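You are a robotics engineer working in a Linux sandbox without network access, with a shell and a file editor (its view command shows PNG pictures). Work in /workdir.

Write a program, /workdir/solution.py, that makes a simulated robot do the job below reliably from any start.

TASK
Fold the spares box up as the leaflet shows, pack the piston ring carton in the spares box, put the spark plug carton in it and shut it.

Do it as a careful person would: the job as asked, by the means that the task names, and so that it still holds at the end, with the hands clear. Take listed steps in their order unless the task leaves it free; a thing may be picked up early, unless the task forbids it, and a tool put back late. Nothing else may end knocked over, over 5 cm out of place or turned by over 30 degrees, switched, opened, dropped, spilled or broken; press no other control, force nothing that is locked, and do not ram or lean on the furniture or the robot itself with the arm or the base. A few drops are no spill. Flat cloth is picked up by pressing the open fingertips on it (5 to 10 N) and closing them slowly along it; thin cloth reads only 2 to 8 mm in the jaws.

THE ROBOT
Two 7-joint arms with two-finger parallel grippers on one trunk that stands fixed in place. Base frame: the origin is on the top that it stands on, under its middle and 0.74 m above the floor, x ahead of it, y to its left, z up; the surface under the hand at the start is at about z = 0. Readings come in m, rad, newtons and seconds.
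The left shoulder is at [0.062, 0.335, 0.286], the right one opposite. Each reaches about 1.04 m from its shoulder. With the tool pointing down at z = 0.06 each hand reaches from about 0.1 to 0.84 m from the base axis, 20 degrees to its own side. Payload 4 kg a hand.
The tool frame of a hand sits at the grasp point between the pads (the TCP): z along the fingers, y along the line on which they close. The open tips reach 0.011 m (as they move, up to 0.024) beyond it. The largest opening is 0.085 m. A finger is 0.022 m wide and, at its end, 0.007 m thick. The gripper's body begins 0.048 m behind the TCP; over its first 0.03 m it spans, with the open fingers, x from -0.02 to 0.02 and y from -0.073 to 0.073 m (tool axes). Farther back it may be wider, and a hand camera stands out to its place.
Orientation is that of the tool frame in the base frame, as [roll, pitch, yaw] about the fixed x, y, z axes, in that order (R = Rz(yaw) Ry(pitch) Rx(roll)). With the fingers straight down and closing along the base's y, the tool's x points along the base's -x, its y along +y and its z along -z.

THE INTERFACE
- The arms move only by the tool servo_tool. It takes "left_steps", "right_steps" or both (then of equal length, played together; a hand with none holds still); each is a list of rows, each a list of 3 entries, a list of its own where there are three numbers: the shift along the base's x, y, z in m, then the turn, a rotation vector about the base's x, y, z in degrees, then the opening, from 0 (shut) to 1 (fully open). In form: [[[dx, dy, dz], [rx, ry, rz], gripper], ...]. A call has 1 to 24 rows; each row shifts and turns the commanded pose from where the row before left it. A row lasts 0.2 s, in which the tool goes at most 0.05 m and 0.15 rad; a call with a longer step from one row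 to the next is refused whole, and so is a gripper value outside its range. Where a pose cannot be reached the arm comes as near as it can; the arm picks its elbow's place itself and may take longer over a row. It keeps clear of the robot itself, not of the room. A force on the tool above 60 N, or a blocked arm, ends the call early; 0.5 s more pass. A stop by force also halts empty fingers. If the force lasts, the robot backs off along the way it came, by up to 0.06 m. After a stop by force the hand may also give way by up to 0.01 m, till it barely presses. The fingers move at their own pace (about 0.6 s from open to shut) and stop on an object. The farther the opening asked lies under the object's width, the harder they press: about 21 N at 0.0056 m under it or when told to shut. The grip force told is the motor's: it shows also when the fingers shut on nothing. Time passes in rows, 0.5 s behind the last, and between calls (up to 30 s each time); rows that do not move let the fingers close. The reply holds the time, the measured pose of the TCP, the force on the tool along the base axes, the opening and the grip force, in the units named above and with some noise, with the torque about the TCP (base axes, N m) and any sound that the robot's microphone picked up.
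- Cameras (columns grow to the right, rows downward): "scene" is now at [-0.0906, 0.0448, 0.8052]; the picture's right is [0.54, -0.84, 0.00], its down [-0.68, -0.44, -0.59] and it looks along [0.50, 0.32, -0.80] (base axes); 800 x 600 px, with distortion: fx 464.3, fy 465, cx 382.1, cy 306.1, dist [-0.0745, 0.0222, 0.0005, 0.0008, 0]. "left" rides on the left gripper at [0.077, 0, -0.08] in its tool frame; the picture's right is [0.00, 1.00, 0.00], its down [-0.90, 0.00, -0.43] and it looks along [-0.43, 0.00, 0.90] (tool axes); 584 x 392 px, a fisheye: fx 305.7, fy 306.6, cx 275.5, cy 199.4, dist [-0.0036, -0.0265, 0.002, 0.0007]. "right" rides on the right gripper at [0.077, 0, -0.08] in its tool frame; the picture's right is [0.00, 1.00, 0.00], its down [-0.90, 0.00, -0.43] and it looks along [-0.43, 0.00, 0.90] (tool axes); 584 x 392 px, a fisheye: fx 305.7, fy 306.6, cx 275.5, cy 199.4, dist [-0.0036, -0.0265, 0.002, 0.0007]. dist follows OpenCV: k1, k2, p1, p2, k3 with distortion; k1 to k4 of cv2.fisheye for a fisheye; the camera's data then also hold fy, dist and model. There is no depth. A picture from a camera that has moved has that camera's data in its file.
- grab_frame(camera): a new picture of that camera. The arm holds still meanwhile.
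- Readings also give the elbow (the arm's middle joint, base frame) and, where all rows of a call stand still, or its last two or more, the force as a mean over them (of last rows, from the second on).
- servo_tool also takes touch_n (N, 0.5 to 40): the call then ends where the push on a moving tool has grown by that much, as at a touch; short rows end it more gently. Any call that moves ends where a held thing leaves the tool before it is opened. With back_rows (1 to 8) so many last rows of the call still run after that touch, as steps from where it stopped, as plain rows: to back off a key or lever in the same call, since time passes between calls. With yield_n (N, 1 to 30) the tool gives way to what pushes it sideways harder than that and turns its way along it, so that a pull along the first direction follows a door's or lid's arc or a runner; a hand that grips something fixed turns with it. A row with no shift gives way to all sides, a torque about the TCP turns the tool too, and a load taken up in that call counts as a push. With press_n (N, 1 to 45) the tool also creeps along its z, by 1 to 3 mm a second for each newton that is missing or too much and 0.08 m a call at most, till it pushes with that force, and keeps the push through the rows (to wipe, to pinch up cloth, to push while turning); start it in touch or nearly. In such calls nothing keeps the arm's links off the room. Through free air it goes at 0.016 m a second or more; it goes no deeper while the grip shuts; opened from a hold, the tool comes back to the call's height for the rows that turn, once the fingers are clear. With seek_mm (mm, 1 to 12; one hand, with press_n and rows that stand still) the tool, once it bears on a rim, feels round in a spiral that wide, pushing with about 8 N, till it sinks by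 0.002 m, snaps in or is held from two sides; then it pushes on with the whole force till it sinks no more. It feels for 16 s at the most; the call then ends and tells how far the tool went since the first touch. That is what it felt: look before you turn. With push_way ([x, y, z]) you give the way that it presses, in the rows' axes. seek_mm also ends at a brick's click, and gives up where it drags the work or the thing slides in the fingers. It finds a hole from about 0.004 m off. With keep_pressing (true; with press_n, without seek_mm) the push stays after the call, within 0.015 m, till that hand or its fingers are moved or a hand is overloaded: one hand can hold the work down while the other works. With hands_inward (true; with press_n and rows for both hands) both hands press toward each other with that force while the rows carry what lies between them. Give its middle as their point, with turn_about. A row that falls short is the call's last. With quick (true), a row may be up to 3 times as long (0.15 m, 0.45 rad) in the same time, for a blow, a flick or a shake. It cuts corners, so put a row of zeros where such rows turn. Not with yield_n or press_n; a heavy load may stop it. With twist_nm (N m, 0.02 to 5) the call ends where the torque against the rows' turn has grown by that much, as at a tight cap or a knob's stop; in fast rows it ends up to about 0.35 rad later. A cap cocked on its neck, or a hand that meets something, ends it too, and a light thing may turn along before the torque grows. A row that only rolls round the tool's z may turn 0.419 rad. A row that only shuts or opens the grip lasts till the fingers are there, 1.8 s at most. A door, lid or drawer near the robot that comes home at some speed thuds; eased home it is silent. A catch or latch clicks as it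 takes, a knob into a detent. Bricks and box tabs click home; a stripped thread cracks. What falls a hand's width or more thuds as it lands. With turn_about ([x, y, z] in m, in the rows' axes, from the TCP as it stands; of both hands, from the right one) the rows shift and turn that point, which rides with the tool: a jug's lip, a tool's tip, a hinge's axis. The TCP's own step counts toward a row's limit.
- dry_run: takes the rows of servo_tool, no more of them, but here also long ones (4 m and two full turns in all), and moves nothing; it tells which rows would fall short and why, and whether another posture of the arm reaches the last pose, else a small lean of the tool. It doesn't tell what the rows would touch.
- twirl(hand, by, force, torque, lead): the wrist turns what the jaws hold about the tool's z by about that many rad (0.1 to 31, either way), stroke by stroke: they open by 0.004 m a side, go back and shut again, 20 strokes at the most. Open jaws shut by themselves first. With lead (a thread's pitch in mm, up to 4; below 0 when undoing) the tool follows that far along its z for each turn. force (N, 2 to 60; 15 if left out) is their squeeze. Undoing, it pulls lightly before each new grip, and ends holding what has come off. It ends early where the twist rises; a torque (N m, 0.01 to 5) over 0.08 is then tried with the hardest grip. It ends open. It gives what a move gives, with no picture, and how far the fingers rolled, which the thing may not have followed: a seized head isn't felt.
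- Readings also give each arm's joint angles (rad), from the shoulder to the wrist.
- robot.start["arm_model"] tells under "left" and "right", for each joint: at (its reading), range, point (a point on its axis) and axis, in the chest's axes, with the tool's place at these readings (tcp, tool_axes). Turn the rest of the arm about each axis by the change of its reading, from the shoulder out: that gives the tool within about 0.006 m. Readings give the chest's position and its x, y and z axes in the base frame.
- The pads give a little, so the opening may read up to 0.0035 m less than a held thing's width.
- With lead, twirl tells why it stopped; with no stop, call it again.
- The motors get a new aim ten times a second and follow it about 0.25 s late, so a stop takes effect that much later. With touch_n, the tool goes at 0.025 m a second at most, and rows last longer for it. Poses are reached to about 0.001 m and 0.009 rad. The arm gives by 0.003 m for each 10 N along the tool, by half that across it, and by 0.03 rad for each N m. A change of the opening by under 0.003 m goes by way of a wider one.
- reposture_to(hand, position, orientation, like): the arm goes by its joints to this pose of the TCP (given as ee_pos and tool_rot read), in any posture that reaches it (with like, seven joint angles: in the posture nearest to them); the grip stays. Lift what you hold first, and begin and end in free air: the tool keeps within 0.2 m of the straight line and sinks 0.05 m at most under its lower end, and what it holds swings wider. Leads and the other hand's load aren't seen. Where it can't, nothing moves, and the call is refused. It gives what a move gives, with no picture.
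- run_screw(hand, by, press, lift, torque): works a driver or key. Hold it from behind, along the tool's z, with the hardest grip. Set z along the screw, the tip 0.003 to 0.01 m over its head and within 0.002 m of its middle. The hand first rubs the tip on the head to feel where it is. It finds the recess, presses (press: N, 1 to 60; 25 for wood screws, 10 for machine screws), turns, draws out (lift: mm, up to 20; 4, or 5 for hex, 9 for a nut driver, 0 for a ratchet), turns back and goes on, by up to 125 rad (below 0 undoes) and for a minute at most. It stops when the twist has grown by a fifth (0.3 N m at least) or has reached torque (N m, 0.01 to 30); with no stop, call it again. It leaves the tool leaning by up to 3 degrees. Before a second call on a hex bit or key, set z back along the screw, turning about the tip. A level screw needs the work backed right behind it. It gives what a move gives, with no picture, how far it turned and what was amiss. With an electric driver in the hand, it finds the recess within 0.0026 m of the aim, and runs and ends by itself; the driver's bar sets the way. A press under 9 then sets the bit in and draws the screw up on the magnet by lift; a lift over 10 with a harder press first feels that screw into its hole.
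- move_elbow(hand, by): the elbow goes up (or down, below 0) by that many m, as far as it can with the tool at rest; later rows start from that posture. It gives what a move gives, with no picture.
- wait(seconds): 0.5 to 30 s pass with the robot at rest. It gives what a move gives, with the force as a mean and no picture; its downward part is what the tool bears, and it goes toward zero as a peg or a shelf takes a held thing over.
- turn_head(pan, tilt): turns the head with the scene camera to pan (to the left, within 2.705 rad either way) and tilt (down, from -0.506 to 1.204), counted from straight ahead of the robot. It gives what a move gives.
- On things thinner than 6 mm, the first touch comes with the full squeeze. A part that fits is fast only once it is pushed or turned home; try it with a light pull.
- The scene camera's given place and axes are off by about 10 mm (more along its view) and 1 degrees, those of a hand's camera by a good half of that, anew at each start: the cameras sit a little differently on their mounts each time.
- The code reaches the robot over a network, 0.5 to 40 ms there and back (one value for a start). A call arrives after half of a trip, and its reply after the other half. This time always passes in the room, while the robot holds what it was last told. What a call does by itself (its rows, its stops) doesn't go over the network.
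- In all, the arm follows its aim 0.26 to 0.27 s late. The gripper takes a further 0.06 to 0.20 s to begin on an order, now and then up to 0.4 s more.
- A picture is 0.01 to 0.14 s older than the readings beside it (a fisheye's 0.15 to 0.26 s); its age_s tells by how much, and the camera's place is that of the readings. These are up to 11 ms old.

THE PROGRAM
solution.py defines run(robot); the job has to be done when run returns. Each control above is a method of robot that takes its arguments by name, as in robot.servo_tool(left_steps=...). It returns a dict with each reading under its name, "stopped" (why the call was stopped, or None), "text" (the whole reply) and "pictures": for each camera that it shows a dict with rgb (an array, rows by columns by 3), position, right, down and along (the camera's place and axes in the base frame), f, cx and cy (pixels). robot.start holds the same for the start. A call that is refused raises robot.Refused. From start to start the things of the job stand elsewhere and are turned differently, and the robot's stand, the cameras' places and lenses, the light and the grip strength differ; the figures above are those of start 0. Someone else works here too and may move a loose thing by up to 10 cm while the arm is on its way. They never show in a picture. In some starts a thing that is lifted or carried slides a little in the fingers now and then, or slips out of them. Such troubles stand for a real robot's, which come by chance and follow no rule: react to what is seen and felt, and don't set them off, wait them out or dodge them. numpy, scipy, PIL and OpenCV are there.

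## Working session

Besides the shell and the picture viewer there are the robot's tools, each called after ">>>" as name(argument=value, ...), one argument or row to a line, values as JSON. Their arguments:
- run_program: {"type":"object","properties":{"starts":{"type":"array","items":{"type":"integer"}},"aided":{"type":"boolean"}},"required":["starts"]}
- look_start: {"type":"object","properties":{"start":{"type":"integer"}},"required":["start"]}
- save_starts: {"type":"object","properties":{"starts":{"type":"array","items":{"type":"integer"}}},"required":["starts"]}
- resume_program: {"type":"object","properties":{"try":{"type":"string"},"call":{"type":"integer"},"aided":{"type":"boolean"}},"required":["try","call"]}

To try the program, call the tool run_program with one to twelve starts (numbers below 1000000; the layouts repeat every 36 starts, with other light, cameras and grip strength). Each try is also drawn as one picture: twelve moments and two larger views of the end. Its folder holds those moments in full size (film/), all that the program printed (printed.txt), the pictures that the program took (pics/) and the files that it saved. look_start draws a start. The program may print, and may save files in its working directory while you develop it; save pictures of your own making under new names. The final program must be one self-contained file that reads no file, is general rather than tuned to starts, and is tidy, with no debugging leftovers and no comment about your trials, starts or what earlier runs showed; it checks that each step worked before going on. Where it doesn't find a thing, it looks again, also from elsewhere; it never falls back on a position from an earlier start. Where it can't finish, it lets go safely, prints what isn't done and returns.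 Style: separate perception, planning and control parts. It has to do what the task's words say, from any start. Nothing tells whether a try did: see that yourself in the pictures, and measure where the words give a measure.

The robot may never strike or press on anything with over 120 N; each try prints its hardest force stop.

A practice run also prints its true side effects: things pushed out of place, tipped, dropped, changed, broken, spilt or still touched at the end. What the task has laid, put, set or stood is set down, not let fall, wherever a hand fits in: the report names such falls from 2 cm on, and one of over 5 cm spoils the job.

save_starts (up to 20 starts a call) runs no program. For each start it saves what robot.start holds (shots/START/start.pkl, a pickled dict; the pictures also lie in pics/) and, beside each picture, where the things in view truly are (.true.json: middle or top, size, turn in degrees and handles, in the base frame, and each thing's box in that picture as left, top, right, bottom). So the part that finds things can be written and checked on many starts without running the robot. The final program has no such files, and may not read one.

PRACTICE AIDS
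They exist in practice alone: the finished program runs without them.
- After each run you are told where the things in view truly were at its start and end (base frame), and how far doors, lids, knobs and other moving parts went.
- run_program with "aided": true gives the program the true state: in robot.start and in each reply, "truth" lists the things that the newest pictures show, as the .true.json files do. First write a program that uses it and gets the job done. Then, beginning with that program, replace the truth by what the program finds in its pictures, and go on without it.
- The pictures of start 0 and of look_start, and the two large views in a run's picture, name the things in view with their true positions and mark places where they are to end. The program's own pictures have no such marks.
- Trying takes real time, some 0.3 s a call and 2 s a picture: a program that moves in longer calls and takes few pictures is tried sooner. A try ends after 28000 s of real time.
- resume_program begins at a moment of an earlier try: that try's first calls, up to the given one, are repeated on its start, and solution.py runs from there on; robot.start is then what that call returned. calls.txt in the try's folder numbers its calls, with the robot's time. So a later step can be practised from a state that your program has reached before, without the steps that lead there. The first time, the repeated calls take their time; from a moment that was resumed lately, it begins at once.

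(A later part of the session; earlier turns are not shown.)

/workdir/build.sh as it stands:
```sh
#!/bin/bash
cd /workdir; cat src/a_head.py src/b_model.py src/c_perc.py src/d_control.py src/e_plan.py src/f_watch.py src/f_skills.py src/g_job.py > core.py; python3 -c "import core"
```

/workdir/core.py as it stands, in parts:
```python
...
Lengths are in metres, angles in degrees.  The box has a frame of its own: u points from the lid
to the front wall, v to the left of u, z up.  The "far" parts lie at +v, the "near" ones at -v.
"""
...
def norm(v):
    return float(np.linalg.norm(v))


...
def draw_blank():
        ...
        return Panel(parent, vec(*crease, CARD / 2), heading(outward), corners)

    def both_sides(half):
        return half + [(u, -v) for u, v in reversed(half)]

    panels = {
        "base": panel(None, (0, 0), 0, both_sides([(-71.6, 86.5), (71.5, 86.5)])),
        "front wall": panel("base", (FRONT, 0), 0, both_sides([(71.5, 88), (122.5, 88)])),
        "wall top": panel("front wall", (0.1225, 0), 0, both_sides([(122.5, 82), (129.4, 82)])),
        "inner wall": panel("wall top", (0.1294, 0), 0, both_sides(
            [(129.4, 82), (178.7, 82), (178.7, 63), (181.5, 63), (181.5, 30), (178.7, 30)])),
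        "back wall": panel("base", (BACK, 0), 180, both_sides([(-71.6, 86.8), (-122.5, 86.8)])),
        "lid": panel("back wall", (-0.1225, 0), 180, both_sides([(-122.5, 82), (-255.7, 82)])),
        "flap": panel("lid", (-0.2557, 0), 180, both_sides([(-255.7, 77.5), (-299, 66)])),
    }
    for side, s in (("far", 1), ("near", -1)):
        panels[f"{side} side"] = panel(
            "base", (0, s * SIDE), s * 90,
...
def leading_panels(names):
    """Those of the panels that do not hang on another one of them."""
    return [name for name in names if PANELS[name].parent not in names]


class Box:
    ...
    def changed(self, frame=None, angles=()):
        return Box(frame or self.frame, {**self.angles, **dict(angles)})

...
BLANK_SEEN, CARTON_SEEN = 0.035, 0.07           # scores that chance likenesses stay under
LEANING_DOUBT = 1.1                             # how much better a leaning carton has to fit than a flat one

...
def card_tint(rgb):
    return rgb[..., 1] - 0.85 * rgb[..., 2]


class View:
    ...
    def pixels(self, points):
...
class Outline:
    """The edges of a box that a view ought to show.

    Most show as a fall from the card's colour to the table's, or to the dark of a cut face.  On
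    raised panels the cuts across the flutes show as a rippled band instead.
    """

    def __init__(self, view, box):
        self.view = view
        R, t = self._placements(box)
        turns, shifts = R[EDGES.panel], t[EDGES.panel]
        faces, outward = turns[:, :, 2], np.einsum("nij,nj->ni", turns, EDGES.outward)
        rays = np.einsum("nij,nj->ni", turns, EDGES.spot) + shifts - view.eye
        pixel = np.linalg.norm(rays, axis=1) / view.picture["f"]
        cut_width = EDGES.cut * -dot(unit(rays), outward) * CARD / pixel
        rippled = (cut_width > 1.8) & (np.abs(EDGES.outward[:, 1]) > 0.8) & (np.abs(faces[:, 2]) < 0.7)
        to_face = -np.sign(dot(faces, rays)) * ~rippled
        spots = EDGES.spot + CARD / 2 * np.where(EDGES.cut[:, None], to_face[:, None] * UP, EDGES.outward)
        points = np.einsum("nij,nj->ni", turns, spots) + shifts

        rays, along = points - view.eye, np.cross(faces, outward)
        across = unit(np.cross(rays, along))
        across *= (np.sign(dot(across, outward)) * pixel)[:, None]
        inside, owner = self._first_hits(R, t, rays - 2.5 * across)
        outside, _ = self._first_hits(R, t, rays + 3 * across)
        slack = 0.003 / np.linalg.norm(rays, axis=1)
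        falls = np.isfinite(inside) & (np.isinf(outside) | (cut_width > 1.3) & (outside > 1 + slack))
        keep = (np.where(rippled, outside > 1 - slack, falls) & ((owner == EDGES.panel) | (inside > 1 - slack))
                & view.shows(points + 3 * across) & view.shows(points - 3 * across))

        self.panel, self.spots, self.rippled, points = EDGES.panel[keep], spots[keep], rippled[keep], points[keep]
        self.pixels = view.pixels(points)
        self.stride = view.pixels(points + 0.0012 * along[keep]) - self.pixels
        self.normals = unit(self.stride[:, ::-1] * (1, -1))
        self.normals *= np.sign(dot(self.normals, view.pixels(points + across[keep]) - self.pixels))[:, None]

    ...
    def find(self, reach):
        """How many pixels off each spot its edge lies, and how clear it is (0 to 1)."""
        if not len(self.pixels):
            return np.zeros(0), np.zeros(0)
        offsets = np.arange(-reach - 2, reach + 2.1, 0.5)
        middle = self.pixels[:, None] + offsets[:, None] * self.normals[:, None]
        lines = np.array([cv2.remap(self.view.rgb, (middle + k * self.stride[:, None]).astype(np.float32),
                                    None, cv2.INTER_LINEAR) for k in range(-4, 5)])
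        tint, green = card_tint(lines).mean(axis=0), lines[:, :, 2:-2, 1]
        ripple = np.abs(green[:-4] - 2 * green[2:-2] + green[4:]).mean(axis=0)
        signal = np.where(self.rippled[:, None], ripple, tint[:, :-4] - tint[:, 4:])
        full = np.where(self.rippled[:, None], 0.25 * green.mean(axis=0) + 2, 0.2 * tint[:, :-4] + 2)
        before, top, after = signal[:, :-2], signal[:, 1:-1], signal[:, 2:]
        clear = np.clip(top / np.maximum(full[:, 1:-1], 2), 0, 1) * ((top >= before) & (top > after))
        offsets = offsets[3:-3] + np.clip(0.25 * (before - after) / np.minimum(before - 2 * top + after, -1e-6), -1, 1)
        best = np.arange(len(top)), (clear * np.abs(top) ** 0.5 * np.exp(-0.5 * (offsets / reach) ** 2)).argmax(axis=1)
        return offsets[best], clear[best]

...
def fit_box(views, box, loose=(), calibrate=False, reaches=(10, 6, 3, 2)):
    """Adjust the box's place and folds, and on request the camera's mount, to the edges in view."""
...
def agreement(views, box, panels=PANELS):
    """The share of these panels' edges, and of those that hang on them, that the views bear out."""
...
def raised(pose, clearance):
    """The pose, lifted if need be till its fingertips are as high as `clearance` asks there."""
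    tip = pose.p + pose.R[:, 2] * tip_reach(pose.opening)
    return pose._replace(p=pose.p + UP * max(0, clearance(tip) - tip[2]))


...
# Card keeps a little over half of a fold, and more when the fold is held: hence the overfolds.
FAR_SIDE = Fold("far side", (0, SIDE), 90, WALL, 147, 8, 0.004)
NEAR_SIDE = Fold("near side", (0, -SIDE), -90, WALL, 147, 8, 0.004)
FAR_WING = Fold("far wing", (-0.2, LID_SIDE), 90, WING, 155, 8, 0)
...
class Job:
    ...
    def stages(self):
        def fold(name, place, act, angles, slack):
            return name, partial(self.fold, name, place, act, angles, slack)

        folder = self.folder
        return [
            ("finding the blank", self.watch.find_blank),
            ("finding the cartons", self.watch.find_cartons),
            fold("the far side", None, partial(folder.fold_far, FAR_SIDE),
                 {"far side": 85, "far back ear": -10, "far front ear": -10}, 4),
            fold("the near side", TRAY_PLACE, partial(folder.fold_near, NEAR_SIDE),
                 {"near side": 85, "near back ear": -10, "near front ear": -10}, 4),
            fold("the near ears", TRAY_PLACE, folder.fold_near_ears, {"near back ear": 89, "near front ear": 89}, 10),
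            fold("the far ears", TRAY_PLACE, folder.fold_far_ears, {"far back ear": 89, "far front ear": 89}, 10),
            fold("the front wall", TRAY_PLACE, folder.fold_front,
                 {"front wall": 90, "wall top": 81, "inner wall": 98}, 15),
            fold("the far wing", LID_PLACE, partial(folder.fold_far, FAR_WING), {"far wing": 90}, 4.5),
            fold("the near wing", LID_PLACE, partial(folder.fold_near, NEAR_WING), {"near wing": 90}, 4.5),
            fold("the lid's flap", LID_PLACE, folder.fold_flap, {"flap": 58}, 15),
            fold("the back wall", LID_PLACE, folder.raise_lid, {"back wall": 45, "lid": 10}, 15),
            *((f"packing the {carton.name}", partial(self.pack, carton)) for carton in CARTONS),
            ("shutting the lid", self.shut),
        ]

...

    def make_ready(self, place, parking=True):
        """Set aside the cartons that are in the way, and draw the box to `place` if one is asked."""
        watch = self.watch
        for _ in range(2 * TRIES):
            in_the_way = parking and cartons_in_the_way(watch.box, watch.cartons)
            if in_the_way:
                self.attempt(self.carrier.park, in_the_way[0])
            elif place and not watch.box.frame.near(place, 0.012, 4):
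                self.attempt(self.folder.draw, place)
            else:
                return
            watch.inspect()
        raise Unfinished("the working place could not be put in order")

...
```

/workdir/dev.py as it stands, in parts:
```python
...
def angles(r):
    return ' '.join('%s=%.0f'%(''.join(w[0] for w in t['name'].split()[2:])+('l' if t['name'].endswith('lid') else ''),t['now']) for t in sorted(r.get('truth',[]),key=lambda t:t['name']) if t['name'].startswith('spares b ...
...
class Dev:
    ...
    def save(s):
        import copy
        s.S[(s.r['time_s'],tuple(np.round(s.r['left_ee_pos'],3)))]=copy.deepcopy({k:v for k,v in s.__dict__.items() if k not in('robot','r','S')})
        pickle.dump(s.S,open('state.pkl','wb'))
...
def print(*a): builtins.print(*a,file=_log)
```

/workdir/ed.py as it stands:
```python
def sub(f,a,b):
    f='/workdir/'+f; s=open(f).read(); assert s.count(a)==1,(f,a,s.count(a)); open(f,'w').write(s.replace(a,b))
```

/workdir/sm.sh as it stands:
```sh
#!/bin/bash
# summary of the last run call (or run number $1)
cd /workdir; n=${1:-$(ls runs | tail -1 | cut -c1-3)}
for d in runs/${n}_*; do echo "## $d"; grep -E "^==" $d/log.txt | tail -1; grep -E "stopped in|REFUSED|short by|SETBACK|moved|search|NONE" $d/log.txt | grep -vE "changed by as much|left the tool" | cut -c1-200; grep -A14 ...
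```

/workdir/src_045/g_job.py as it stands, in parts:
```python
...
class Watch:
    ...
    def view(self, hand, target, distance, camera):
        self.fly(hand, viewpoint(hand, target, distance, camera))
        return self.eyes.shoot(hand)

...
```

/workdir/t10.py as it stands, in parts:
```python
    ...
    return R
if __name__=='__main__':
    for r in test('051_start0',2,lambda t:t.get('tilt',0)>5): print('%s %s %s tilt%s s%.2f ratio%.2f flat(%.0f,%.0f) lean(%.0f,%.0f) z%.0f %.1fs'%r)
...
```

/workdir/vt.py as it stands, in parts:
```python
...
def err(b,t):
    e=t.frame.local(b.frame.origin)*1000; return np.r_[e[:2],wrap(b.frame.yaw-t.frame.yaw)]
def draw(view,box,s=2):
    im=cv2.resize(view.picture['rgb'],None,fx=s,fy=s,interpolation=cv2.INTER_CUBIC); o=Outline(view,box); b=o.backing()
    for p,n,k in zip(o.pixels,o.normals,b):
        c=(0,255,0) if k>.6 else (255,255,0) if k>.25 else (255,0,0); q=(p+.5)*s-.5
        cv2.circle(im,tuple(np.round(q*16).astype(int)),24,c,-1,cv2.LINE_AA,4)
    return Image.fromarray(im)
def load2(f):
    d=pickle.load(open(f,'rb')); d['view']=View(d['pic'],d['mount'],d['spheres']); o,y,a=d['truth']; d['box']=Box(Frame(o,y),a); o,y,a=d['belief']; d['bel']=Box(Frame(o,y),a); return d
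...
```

```bash
cd /workdir; ./sm.sh; awk '/== packing the spark/{f=1} f{print}' runs/056_start25/log.txt | cut -c1-200 | head -70
```

```text
## runs/056_start23
== shutting the lid 1182s fw=90 wt=81 iw=98 bw=88 lid=92 fl=87 fs=90 ffe=90 fbe=90 fwi=90 ns=89 nfe=90 nbe=90 nwi=90
## runs/056_start24
== shutting the lid 1231s fw=90 wt=81 iw=98 bw=88 lid=93 fl=87 fs=90 ffe=90 fbe=89 fwi=89 ns=89 nfe=90 nbe=89 nwi=91
  SETBACK the spark plug carton slipped out of the fingers
## runs/056_start25
== shutting the lid 1184s fw=90 wt=81 iw=98 bw=14 lid=6 fl=53 fs=89 ffe=90 fbe=90 fwi=90 ns=89 nfe=90 nbe=88 nwi=91
  SEE 1 searchsearch NONE
  SEE 2 searchsearch NONE
  SEE 2 searchsearch err(0.5,-0.8,0.2d) ag0.78 bw=107/45(0.41) lid=88/9(0.69)
  SEE 1 searchsearch NONE
## runs/056_start26
== shutting the lid 1308s fw=90 wt=81 iw=98 bw=88 lid=92 fl=87 fs=89 ffe=90 fbe=89 fwi=89 ns=89 nfe=90 nbe=89 nwi=91
## runs/056_start27
== shutting the lid 1068s fw=90 wt=81 iw=98 bw=88 lid=92 fl=88 fs=90 ffe=90 fbe=89 fwi=88 ns=89 nfe=90 nbe=90 nwi=91
## runs/056_start28
== shutting the lid 1133s fw=90 wt=81 iw=98 bw=88 lid=92 fl=88 fs=90 ffe=90 fbe=89 fwi=89 ns=89 nfe=90 nbe=89 nwi=91
## runs/056_start29
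== shutting the lid 1132s fw=90 wt=81 iw=98 bw=87 lid=92 fl=88 fs=90 ffe=90 fbe=89 fwi=89 ns=89 nfe=90 nbe=90 nwi=91
## runs/056_start31
== shutting the lid 1140s fw=90 wt=81 iw=98 bw=88 lid=92 fl=87 fs=90 ffe=90 fbe=89 fwi=90 ns=90 nfe=90 nbe=89 nwi=91
## runs/056_start32
== shutting the lid 1164s fw=90 wt=81 iw=98 bw=88 lid=94 fl=86 fs=90 ffe=90 fbe=89 fwi=90 ns=89 nfe=90 nbe=90 nwi=92
## runs/056_start33
== shutting the lid 1141s fw=90 wt=81 iw=98 bw=88 lid=92 fl=88 fs=90 ffe=90 fbe=89 fwi=90 ns=89 nfe=90 nbe=89 nwi=91
## runs/056_start34
== shutting the lid 1150s fw=90 wt=81 iw=98 bw=88 lid=92 fl=88 fs=89 ffe=90 fbe=89 fwi=88 ns=89 nfe=90 nbe=90 nwi=92
## runs/056_start35
== shutting the lid 1212s fw=90 wt=81 iw=98 bw=87 lid=92 fl=88 fs=89 ffe=90 fbe=89 fwi=90 ns=89 nfe=90 nbe=89 nwi=90
   moved piston ring carton [0.653 0.089 0.009] [0.733 0.106 0.009] 136.0 tilt 0
  SETBACK the fingers missed the piston ring carton
== packing the spark plug carton 1081s fw=90 wt=81 iw=98 bw=45 lid=9 fl=58 fs=89 ffe=90 fbe=90 fwi=90 ns=89 nfe=90 nbe=88 nwi=91
290 668s fly/fly l(-220,2.7,88) bw=19 lid=4 fl=53 
291 672s fly/fly r(244,-128,152) 
292 677s fly/fly r(71,-12,64) 
293 678s shut/shut_lid r(70,-12,54) F(2,-5,9) 
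294 681s shut/shut_lid l(-66,-2.1,168) 
295 685s shut/shut_lid l(-56,-5.7,84) w85 bw=23 
296 686s shut/shut_lid r(121,-1.3,70) 
297 688s shut/shut_lid l(-42,-7.2,61) w85 
298 692s shut/shut_lid r(70,-1.1,56) 
299 693s shut_lid/lower l(-43,-7.0,54) w85 
300 695s shut_lid/lower l(-43,-7.1,46) w85 
301 697s shut/shut_lid r(141,-0.7,99) 
302 698s shut_lid/lower l(-43,-6.9,31) F(-1,0,3) w86 bw=11 lid=6 
303 707s shut_lid/wait l(-43,-7.0,31) F(-0,0,2) w86 
304 708s shut_lid/shift l(-46,-6.4,40) w85 bw=14 
305 710s shut_lid/shift l(-75,-5.2,101) w85 
306 713s fly/fly r(247,-128,148) 
307 716s fly/fly l(-1.7,-19,185) 
308 0s shut/inspect v308_left.pkl
  SEE 1 searchsearch NONE
309 726s fly/fly l(-40,1.0,216) 
310 0s shut/inspect v310_left.pkl
  SEE 2  err(1.1,3.4,0.2d) ag0.61 bw=93/14(0.37) lid=82/6(0.47)
== shutting the lid 1184s fw=90 wt=81 iw=98 bw=14 lid=6 fl=53 fs=89 ffe=90 fbe=90 fwi=90 ns=89 nfe=90 nbe=88 nwi=91
```

```bash
cd /workdir && awk '/== the lid.s flap/{f=1} f{print} /== the back wall/{exit}' runs/056_start25/log.txt | cut -c1-170 | tail -22; cat t9.py vt.py; grep -h -E "SEE.*bw=" runs/05[46]_*/log.txt | cut -c1-100 | sort -t= -k2 | awk '{print $3,$4,$5,$6,$7,$8}' | column -c 200
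```

```text
  FIT confirm err(1.8,-0.3,-0.3d) ag0.81/84
248 532s raise_lid/swing_back_wall l(-197,81,18) w34 
249 533s raise_lid/swing_back_wall l(-196,81,19) w3 
250 537s raise_lid/swing_back_wall l(-175,84,73) w3 box(1,2,-0d) lid=2 
251 539s swing_back_wall/set_opening l(-176,82,72) w26 box(1,2,-0d) lid=-0 
252 540s raise_lid/swing_back_wall l(-168,82,121) w26 box(1,2,-0d) 
253 544s fly/fly l(-290,-3.2,16) box(1,2,-0d) 
254 549s raise_lid l(-52,-0.3,116) F(-2,-1,0) bw=90 lid=22 
255 557s raise_lid/wait l(-52,0.3,116) r(29,-14,7.0) F(0,-1,18) box(1,2,-0d) 
256 560s raise_lid l(-208,-2.0,100) box(1,2,-0d) lid=9 
257 560s raise_lid/shift l(-248,-0.2,99) box(1,2,-0d) 
258 564s fly/fly r(249,-129,153) bw=45 
259 568s fly/fly l(0.9,-19,223) 
260 0s inspect v260_left.pkl
  SEE 1 searchsearch NONE
261 578s fly/fly l(-41,-0.0,252) 
262 0s inspect v262_left.pkl
  SEE 2 searchsearch NONE
263 594s fly/fly l(39,30,252) 
264 0s inspect v264_left.pkl
  SEE 2 searchsearch err(0.5,-0.8,0.2d) ag0.78 bw=107/45(0.41) lid=88/9(0.69)
== the back wall 978s fw=90 wt=81 iw=98 bw=45 lid=9 fl=58 fs=89 ffe=90 fbe=90 fwi=90 ns=89 nfe=90 nbe=88 nwi=91
import pickle,glob,sys,numpy as np,cv2
from PIL import Image
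ims=[]
for f in sys.argv[1:]:
    d=pickle.load(open(f'runs/{f}_left.pkl','rb')); im=d['pic']['rgb'].copy(); cv2.putText(im,f,(5,20),0,0.6,(255,255,255),2); ims.append(im)
while len(ims)%3 and len(ims)>3: ims.append(ims[0]*0)
Image.fromarray(np.vstack([np.hstack(ims[i:i+3]) for i in range(0,len(ims),3)])).save('v/m.png')
"offline vision test helpers"
import pickle,glob,time,sys,numpy as np,cv2
from PIL import Image
from core import *
from harness import SHORT
np.set_printoptions(precision=1,suppress=True,linewidth=200)
def hand_pose(pic,opening=0.0):
    A=np.array([pic[k] for k in('right','down','along')],float); B=np.array([[0,1,0],[-.902,0,-.431],[-.431,0,.902]])
    R=A.T@B; return Pose(np.array(pic['position'])-R@(0.077,0,-0.08),R,opening)
def load(f,mount=None):
    d=pickle.load(open(f,'rb')); d['f']=f
    op=0.085 if 'confirm_carton' in d['stack'] else 0.034 if 'swing_back_wall' in d['stack'] else 0.0
    sp=d['spheres'] if 'spheres' in d else hand_spheres(hand_pose(d['pic'],op),True)
    d['view']=View(d['pic'],np.zeros(6) if mount is None else mount,sp)
    o,y,a=d['truth']; T=d['T']; far='spares box lid flap' if abs(a['back wall'])<1 and abs(a['lid'])<1 else None
    if far in T:
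        y2=azimuth_of(o-vec(*T[far]['pivot'][:2],0))
        if abs(wrap(y2-y))<0.8: y=y2
    d['box']=Box(Frame(o,y),a); return d
def err(b,t):
    e=t.frame.local(b.frame.origin)*1000; return np.r_[e[:2],wrap(b.frame.yaw-t.frame.yaw)]
def draw(view,box,s=2):
    im=cv2.resize(view.picture['rgb'],None,fx=s,fy=s,interpolation=cv2.INTER_CUBIC); o=Outline(view,box); b=o.backing()
    for p,n,k in zip(o.pixels,o.normals,b):
        c=(0,255,0) if k>.6 else (255,255,0) if k>.25 else (255,0,0); q=(p+.5)*s-.5
        cv2.circle(im,tuple(np.round(q*16).astype(int)),24,c,-1,cv2.LINE_AA,4)
    return Image.fromarray(im)
def load2(f):
    d=pickle.load(open(f,'rb')); d['view']=View(d['pic'],d['mount'],d['spheres']); o,y,a=d['truth']; d['box']=Box(Frame(o,y),a); o,y,a=d['belief']; d['bel']=Box(Frame(o,y),a); return d
def pics(pat,stack,stage=None):
    for f in sorted(glob.glob(f'runs/{pat}/v*_left.pkl')):
        d=load2(f)
        if stack in d['stack'] and (stage is None or stage in d['stage']): d['f']=f; yield dbash: column: command not found
```

```bash
cd /workdir && grep -h -E "SEE.*bw=" runs/05[46]_*/log.txt | awk '{$1="";print}' | sed 's/err([^)]*)//' | sort -t= -k2 | paste - - | cut -c1-160; cat > t11.py <<'EOF'
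from vt import *
ims=[]
for f in sys.argv[1:]:
    d=load2(f'runs/{f}_left.pkl'); b=fit_box([d['view']],d['box'],reaches=(4,3,2))
    print(f,'ag %.2f'%agreement([d['view']],b),{k:round(agreement([d['view']],b,[k]),2) for k in('back wall','lid','flap','far wing','near wing')}, d['view'].rgb.mean((0,1)))
    ims.append(np.array(draw(d['view'],b,1.5)))
while len(ims)%2: ims.append(ims[0]*0)
Image.fromarray(np.vstack([np.hstack(ims[i:i+2]) for i in range(0,len(ims),2)])).save('v/m.png')
EOF
python3 t11.py 056_start25/v260 056_start25/v264 056_start25/v308 056_start25/v310
```

```text
 2 searchsearch  ag0.78 bw=107/45(0.41) lid=88/9(0.69)	 1  ag0.67 bw=43/44(0.43) lid=11/9(0.38)
 1  ag0.64 bw=44/44(0.39) lid=9/8(0.34)	 1  ag0.67 bw=44/44(0.40) lid=10/9(0.37)
 1  ag0.67 bw=44/44(0.45) lid=10/9(0.41)	 1  ag0.71 bw=44/44(0.47) lid=10/9(0.44)
 1  ag0.71 bw=44/44(0.49) lid=9/8(0.45)	 1  ag0.65 bw=44/44(0.50) lid=9/8(0.45)
 1  ag0.69 bw=44/44(0.53) lid=9/9(0.48)	 1  ag0.68 bw=44/44(0.55) lid=9/8(0.49)
 1  ag0.76 bw=44/44(0.57) lid=9/8(0.52)	 1  ag0.72 bw=44/44(0.58) lid=9/8(0.52)
 1  ag0.76 bw=44/44(0.59) lid=9/9(0.52)	 1  ag0.72 bw=44/44(0.60) lid=10/9(0.55)
 1  ag0.74 bw=44/44(0.61) lid=9/8(0.56)	 1  ag0.82 bw=44/44(0.69) lid=9/8(0.64)
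 1  ag0.70 bw=44/44(0.70) lid=8/7(0.66)	 1  ag0.72 bw=44/45(0.51) lid=10/9(0.44)
 1  ag0.72 bw=45/44(0.54) lid=9/9(0.50)	 1  ag0.70 bw=45/44(0.56) lid=8/9(0.50)
 1  ag0.68 bw=45/44(0.56) lid=9/9(0.51)	 1  ag0.73 bw=45/45(0.54) lid=9/9(0.48)
 1  ag0.70 bw=46/44(0.52) lid=8/8(0.48)	 1  ag0.76 bw=87/88(0.68) lid=78/92(0.61)
 1  ag0.77 bw=87/88(0.68) lid=89/92(0.58)	 1  ag0.83 bw=87/88(0.72) lid=93/92(0.59)
 1  ag0.72 bw=88/88(0.59) lid=86/92(0.47)	 1  ag0.70 bw=88/88(0.61) lid=83/92(0.51)
 1  ag0.77 bw=88/88(0.65) lid=89/92(0.53)	 1  ag0.74 bw=88/88(0.66) lid=82/93(0.57)
 1  ag0.81 bw=88/88(0.75) lid=92/92(0.66)	 1  ag0.83 bw=88/88(0.82) lid=92/92(0.79)
 1  ag0.91 bw=88/88(0.94) lid=92/92(0.97)	 1  ag0.80 bw=89/88(0.70) lid=89/92(0.62)
 1  ag0.80 bw=89/88(0.70) lid=91/92(0.60)	 1  ag0.87 bw=90/87(0.92) lid=90/92(0.95)
 1  ag0.85 bw=90/87(0.95) lid=90/92(0.96)	 1  ag0.92 bw=90/87(0.96) lid=89/92(0.97)
 1  ag0.78 bw=90/88(0.71) lid=85/92(0.60)	 1  ag0.83 bw=90/88(0.71) lid=89/92(0.59)
 1  ag0.82 bw=90/88(0.72) lid=89/92(0.61)	 1  ag0.87 bw=90/88(0.92) lid=93/93(0.94)
 1  ag0.91 bw=91/87(0.96) lid=88/91(0.97)	 1  ag0.77 bw=91/88(0.72) lid=90/94(0.57)
 1  ag0.82 bw=91/88(0.75) lid=87/92(0.65)	 1  ag0.84 bw=91/88(0.78) lid=88/93(0.71)
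 1  ag0.86 bw=91/88(0.94) lid=90/92(0.94)	 1  ag0.89 bw=91/88(0.95) lid=90/93(0.95)
 1  ag0.85 bw=92/88(0.94) lid=88/92(0.95)	 2  ag0.61 bw=93/14(0.37) lid=82/6(0.47)
056_start25/v260 ag 0.62 {'back wall': np.float32(0.32), 'lid': np.float32(0.3), 'flap': np.float32(0.08), 'far wing': np.float32(0.52), 'near wing': np.float32(0.35)} [82.1 67.1 48.7]
056_start25/v264 ag 0.64 {'back wall': np.float32(0.3), 'lid': np.float32(0.25), 'flap': np.float32(0.0), 'far wing': np.float32(0.49), 'near wing': np.float32(0.32)} [89.4 73.7 54.4]
056_start25/v308 ag 0.74 {'back wall': np.float32(0.57), 'lid': np.float32(0.49), 'flap': np.float32(0.01), 'far wing': np.float32(0.81), 'near wing': np.float32(0.53)} [81.5 66.7 48.3]
056_start25/v310 ag 0.73 {'back wall': np.float32(0.51), 'lid': np.float32(0.42), 'flap': np.float32(0.18), 'far wing': np.float32(0.62), 'near wing': np.float32(0.0)} [109.4  91.5  69.3]
```

View /workdir/v/m.png

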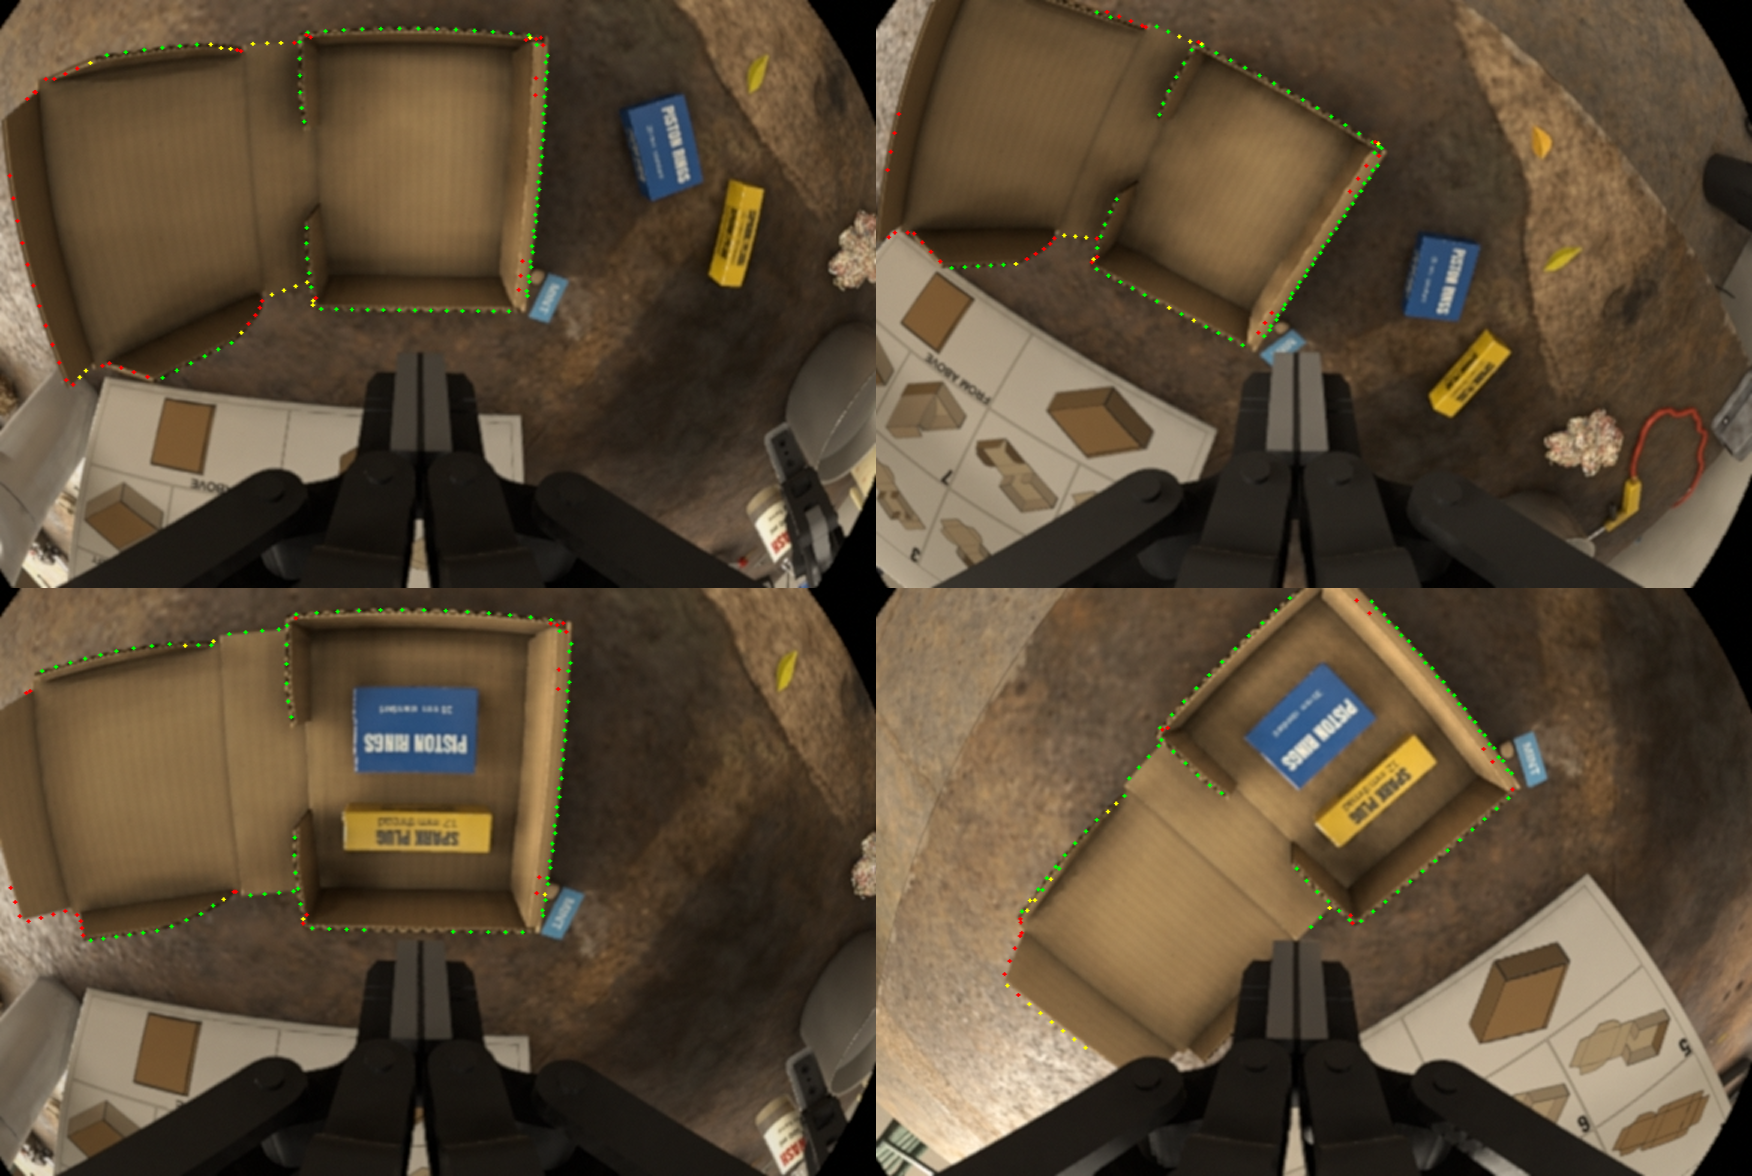

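```bash
cd /workdir && for d in runs/05[46]_*; do echo "$d $(awk '/== packing the spark/{f=1} f{print}' $d/log.txt | grep -E 'SEE|inspect v' | sed -E 's/.*inspect (v[0-9]+).*/\1/; s/SEE.*ag/ag/' | tr '\n' ' ')"; done; awk '/== packing the spark/{f=1} f{print}' runs/056_start26/log.txt | cut -c1-150 | head -50
```

```text
runs/054_start10 v300   ag0.91 bw=88/88(0.94) lid=92/92(0.97) 
runs/054_start11 v319   ag0.80 bw=89/88(0.70) lid=89/92(0.62) 
runs/054_start12 v320   ag0.83 bw=88/88(0.82) lid=92/92(0.79) 
runs/054_start13 v314   ag0.81 bw=88/88(0.75) lid=92/92(0.66) 
runs/054_start14 v339   ag0.77 bw=87/88(0.68) lid=89/92(0.58) 
runs/054_start15 v333   ag0.92 bw=90/87(0.96) lid=89/92(0.97) 
runs/054_start17 v319   ag0.89 bw=91/88(0.95) lid=90/93(0.95) 
runs/054_start18 v321   ag0.77 bw=88/88(0.65) lid=89/92(0.53) 
runs/054_start19 v301   ag0.91 bw=91/87(0.96) lid=88/91(0.97) 
runs/054_start20 v289   ag0.87 bw=90/88(0.92) lid=93/93(0.94) 
runs/054_start21 
runs/054_start8 v322   ag0.80 bw=89/88(0.70) lid=91/92(0.60) 
runs/056_start23 v307   ag0.83 bw=90/88(0.71) lid=89/92(0.59) 
runs/056_start24 v324   ag0.74 bw=88/88(0.66) lid=82/93(0.57) v342   ag0.84 bw=91/88(0.78) lid=88/93(0.71) 
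runs/056_start25 v308   SEE 1 searchsearch NONE v310   ag0.61 bw=93/14(0.37) lid=82/6(0.47) 
runs/056_start26 v320   ag0.72 bw=88/88(0.59) lid=86/92(0.47) v338   ag0.76 bw=87/88(0.68) lid=78/92(0.61) v356   ag0.83 bw=87/88(0.72) lid=93/92(0.59) 
runs/056_start27 v309   ag0.86 bw=91/88(0.94) lid=90/92(0.94) 
runs/056_start28 v289   ag0.78 bw=90/88(0.71) lid=85/92(0.60) 
runs/056_start29 v308   ag0.85 bw=90/87(0.95) lid=90/92(0.96) 
runs/056_start31 v306   ag0.85 bw=92/88(0.94) lid=88/92(0.95) 
runs/056_start32 v322   ag0.77 bw=91/88(0.72) lid=90/94(0.57) 
runs/056_start33 v306   ag0.70 bw=88/88(0.61) lid=83/92(0.51) v324   ag0.82 bw=91/88(0.75) lid=87/92(0.65) 
runs/056_start34 v302   ag0.82 bw=90/88(0.72) lid=89/92(0.61) 
runs/056_start35 v333   ag0.87 bw=90/87(0.92) lid=90/92(0.95) 
== packing the spark plug carton 1052s fw=90 wt=81 iw=98 bw=44 lid=8 fl=56 fs=90 ffe=90 fbe=91 fwi=90 ns=89 nfe=90 nbe=91 nwi=92
301 669s fly/fly l(-223,3.2,86) 
302 673s fly/fly r(246,-128,149) 
303 677s fly/fly r(72,-11,64) 
304 679s shut/shut_lid r(73,-10,53) F(1,-2,7) 
305 682s shut/shut_lid l(-64,-4.6,167) lid=14 
306 685s shut/shut_lid l(-54,-8.1,84) w86 bw=90 lid=45 
307 687s shut/shut_lid r(122,0.1,70) 
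308 688s shut/shut_lid l(-41,-7.5,63) F(-2,-0,1) w86 box(3,0,-0d) lid=63 
309 692s shut/shut_lid r(72,-0.4,55) F(3,0,-0) box(3,1,-0d) fl=100 
310 694s shut_lid/lower l(-42,-7.2,57) F(-2,-0,4) w85 box(3,1,-0d) bw=88 lid=70 fl=103 
311 695s shut_lid/lower l(-42,-6.9,49) F(-1,-1,3) w85 box(2,1,-0d) bw=86 lid=79 fl=99 fbe=89 nbe=89 
312 697s shut/shut_lid r(142,0.6,98) box(2,1,-0d) fl=93 
313 699s shut_lid/lower l(-42,-7.4,31) F(1,0,2) w85 box(2,1,-0d) lid=92 fl=88 
314 707s shut_lid/wait box(2,1,-0d) 
315 709s shut_lid/shift l(-45,-7.5,40) w85 box(2,1,-0d) 
316 710s shut_lid/shift l(-74,-7.6,100) w85 box(2,1,-0d) 
317 713s fly/fly r(249,-127,151) box(2,1,-0d) 
318 717s fly/fly l(0.0,-21,186) box(2,1,-0d) 
319 718s inspect/straighten 0.27 0.43 0.01 1.63 -0.01 1.08 -1.04 like 0.28 0.43 0.00 1.63 0.00 1.08 -1.07 off 0.6 box(2,1,-0d) 
320 0s shut/inspect v320_left.pkl box(2,1,-0d)
  SEE 1  err(-0.4,0.1,0.2d) ag0.72 bw=88/88(0.59) lid=86/92(0.47)
321 722s fly/fly l(-223,3.7,87) 
322 726s fly/fly r(74,-12,66) 
323 728s shut/shut_lid r(73,-10,53) F(1,-4,9) 
324 731s shut/shut_lid l(-62,-2.9,167) 
325 735s shut/shut_lid l(-55,-6.6,84) w85 
326 736s shut/shut_lid r(121,0.2,68) 
327 738s shut/shut_lid l(-42,-6.8,63) w85 
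328 742s shut/shut_lid r(69,0.2,55) 
329 743s shut_lid/lower l(-42,-6.6,55) w85 
330 744s shut_lid/lower l(-41,-7.5,46) w85 
331 746s shut/shut_lid r(141,0.3,99) 
332 748s shut_lid/lower l(-42,-7.5,31) w85 
333 757s shut_lid/wait 
334 758s shut_lid/shift l(-44,-6.7,40) w85 
335 759s shut_lid/shift l(-75,-7.8,99) w85 
336 763s fly/fly r(247,-127,148) 
337 766s fly/fly l(-0.3,-20,186) 
338 0s shut/inspect v338_left.pkl
  SEE 1  err(-0.0,1.9,0.1d) ag0.76 bw=87/88(0.68) lid=78/92(0.61)
339 769s fly/fly l(-223,2.9,86) box(0,-2,-0d) 
340 774s fly/fly r(70,-12,63) box(-0,-2,-0d) 
341 775s shut/shut_lid r(72,-10,53) F(1,-3,9) box(-0,-2,-0d) 
342 778s shut/shut_lid l(-63,-3.8,166) box(-0,-2,-0d) 
343 782s shut/shut_lid l(-55,-7.6,83) w85 box(-0,-2,-0d) 
344 784s shut/shut_lid r(121,0.2,70) box(-0,-2,-0d) 
345 785s shut/shut_lid l(-41,-7.1,62) w85 box(-0,-2,-0d) 
346 789s shut/shut_lid r(70,0.8,56) box(-0,-2,-0d) 
347 790s shut_lid/lower l(-41,-7.5,54) w85 box(-0,-2,-0d) 
```

```bash
cd /workdir && cat > /tmp/e3.py <<'EOF'
import sys; sys.path.insert(0,'/workdir')
from ed import sub
sub('src/c_perc.py','''    raised panels the cuts across the flutes show as a rippled band instead.
''','''    raised panels the cuts across the flutes show as a rippled band instead, and a face that lies
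    in the shade shows as a rise in brightness.
''')
sub('src/c_perc.py','''        self.pixels = view.pixels(points)
''','''        self.raised = points[:, 2] > 0.012
        self.pixels = view.pixels(points)
''')
sub('src/c_perc.py','''        tint, green = card_tint(lines).mean(axis=0), lines[:, :, 2:-2, 1]
''','''        tint, brightness, green = card_tint(lines).mean(axis=0), lines[..., 1].mean(axis=0), lines[:, :, 2:-2, 1]
        rise = RISE * self.raised[:, None] * (brightness[:, 4:] - brightness[:, :-4])
''')
sub('src/c_perc.py','''ripple, tint[:, :-4] - tint[:, 4:])''','''ripple, np.maximum(tint[:, :-4] - tint[:, 4:], rise))''')
sub('src/c_perc.py','''LEANING_DOUBT =''','''RISE = 0.2
LEANING_DOUBT =''')
EOF
python3 /tmp/e3.py && ./build.sh && cat > t12.py <<'EOF'
from vt import *
import core, collections
from multiprocessing import Pool
ST={'the far side':['far side','far back ear','far front ear'],'the near side':['near side','near back ear','near front ear'],'the near ears':['near back ear','near front ear'],'the far ears':['far back ear','far front ear'],
'the front wall':['front wall','wall top','inner wall'],'the far wing':['far wing'],'the near wing':['near wing'],"the lid's flap":['flap'],'the back wall':['back wall','lid'],'shutting the lid':['back wall','lid']}
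def one(f):
    d=load2(f)
    if d['stack'][-1:]!=['inspect'] or 'make_ready' in d['stack'] or d['stage'] not in ST: return None
    P=ST[d['stage']]; V=[d['view']]; out=[]
    for k in KS:
        core.RISE=k
        b=fit_box(V,d['bel'],P); L=leading_panels(P)
        ag=min(agreement(V,b,[n]) for n in L); e=max(abs(b.angles[n]-d['box'].angles[n]) for n in L)
        # wrong priors: model off by 25 deg / flat
        w=fit_box(V,d['bel'].changed(angles={n:d['box'].angles[n]-35 for n in L}),P)
        wrong=min(agreement(V,w,[n]) for n in L) if max(abs(w.angles[n]-d['box'].angles[n]) for n in L)>12 else 0
        out.append((ag,e,norm(err(b,d['box'])[:2]),wrong))
    return d['stage'],f,out
KS=[0,0.12,0.2,0.3]
if __name__=='__main__':
    R=[r for r in Pool(8).map(one,sorted(glob.glob('runs/05[46]_*/v*_left.pkl'))) if r]
    for s in ST:
        A=np.array([r[2] for r in R if r[0]==s and '056_start25' not in r[1][:0]+(r[1] if s=='shutting the lid' else '')])
        print(f'{s:18s} n={len(A)}',' | '.join('ag %.2f/%.2f err %.1f/%.1f pos %.1f wr %.2f/%.2f'%(A[:,i,0].min(),np.median(A[:,i,0]),np.median(A[:,i,1]),A[:,i,1].max(),A[:,i,2].max(),np.median(A[:,i,3]),A[:,i,3].max()) for i in range(len(KS))))
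EOF
nproc; time OMP_NUM_THREADS=1 python3 t12.py
```

```text
2
the far side       n=24 ag 0.56/0.89 err 1.2/1.4 pos 2.0 wr 0.37/0.58 | ag 0.56/0.90 err 1.2/1.4 pos 2.0 wr 0.34/0.51 | ag 0.57/0.91 err 1.2/1.4 pos 2.0 wr 0.33/0.54 | ag 0.57/0.89 err 1.2/1.4 pos 2.0 wr 0.32/0.58
the near side      n=24 ag 0.67/0.77 err 0.8/1.2 pos 1.9 wr 0.21/0.29 | ag 0.67/0.78 err 0.8/1.2 pos 1.9 wr 0.22/0.29 | ag 0.67/0.78 err 0.9/1.2 pos 1.9 wr 0.23/0.30 | ag 0.67/0.78 err 0.8/1.2 pos 1.9 wr 0.23/0.30
the near ears      n=24 ag 0.63/0.74 err 1.5/1.9 pos 1.8 wr 0.17/0.21 | ag 0.63/0.74 err 1.5/1.9 pos 1.8 wr 0.17/0.21 | ag 0.63/0.74 err 1.5/1.9 pos 1.7 wr 0.17/0.21 | ag 0.63/0.74 err 1.5/1.9 pos 1.7 wr 0.17/0.21
the far ears       n=24 ag 0.62/0.71 err 1.5/2.1 pos 2.1 wr 0.13/0.25 | ag 0.62/0.71 err 1.6/2.1 pos 2.1 wr 0.12/0.25 | ag 0.62/0.72 err 1.5/2.1 pos 2.1 wr 0.13/0.24 | ag 0.62/0.72 err 1.5/2.0 pos 2.1 wr 0.13/0.24
the front wall     n=28 ag 0.19/0.90 err 1.2/46.9 pos 2.0 wr 0.04/0.19 | ag 0.19/0.91 err 1.2/47.0 pos 2.0 wr 0.05/0.14 | ag 0.19/0.92 err 1.2/47.0 pos 2.0 wr 0.07/0.14 | ag 0.19/0.93 err 1.2/47.1 pos 2.0 wr 0.08/0.15
the far wing       n=23 ag 0.79/0.84 err 1.0/1.4 pos 1.6 wr 0.07/0.13 | ag 0.74/0.84 err 1.0/1.4 pos 1.6 wr 0.09/0.13 | ag 0.75/0.84 err 0.9/1.4 pos 1.6 wr 0.10/0.14 | ag 0.80/0.84 err 1.0/1.4 pos 1.6 wr 0.10/0.15
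the near wing      n=23 ag 0.57/0.67 err 0.7/1.2 pos 1.7 wr 0.06/0.12 | ag 0.57/0.67 err 0.7/1.1 pos 1.7 wr 0.07/0.14 | ag 0.59/0.68 err 0.7/1.2 pos 1.7 wr 0.09/0.14 | ag 0.60/0.70 err 0.7/1.2 pos 1.7 wr 0.10/0.16
the lid's flap     n=23 ag 0.65/0.86 err 1.7/3.5 pos 1.6 wr 0.73/0.78 | ag 0.65/0.86 err 1.6/3.5 pos 1.6 wr 0.73/0.78 | ag 0.66/0.86 err 1.6/3.7 pos 1.7 wr 0.73/0.77 | ag 0.66/0.86 err 1.6/3.8 pos 1.7 wr 0.72/0.77
the back wall      n=25 ag 0.25/0.53 err 0.3/1.5 pos 2.0 wr 0.24/0.42 | ag 0.51/0.62 err 0.3/1.1 pos 2.0 wr 0.31/0.45 | ag 0.66/0.71 err 0.6/1.2 pos 2.0 wr 0.38/0.52 | ag 0.73/0.79 err 0.8/2.4 pos 1.9 wr 0.43/0.56
shutting the lid   n=26 ag 0.59/0.74 err 2.1/5.0 pos 6.0 wr 0.13/0.26 | ag 0.62/0.86 err 2.2/4.9 pos 5.1 wr 0.21/0.30 | ag 0.70/0.93 err 2.2/3.9 pos 5.7 wr 0.24/0.30 | ag 0.71/0.95 err 2.9/8.7 pos 9.3 wr 0.28/0.37
real	1m2.808s
user	2m1.442s
sys	0m1.618s
```

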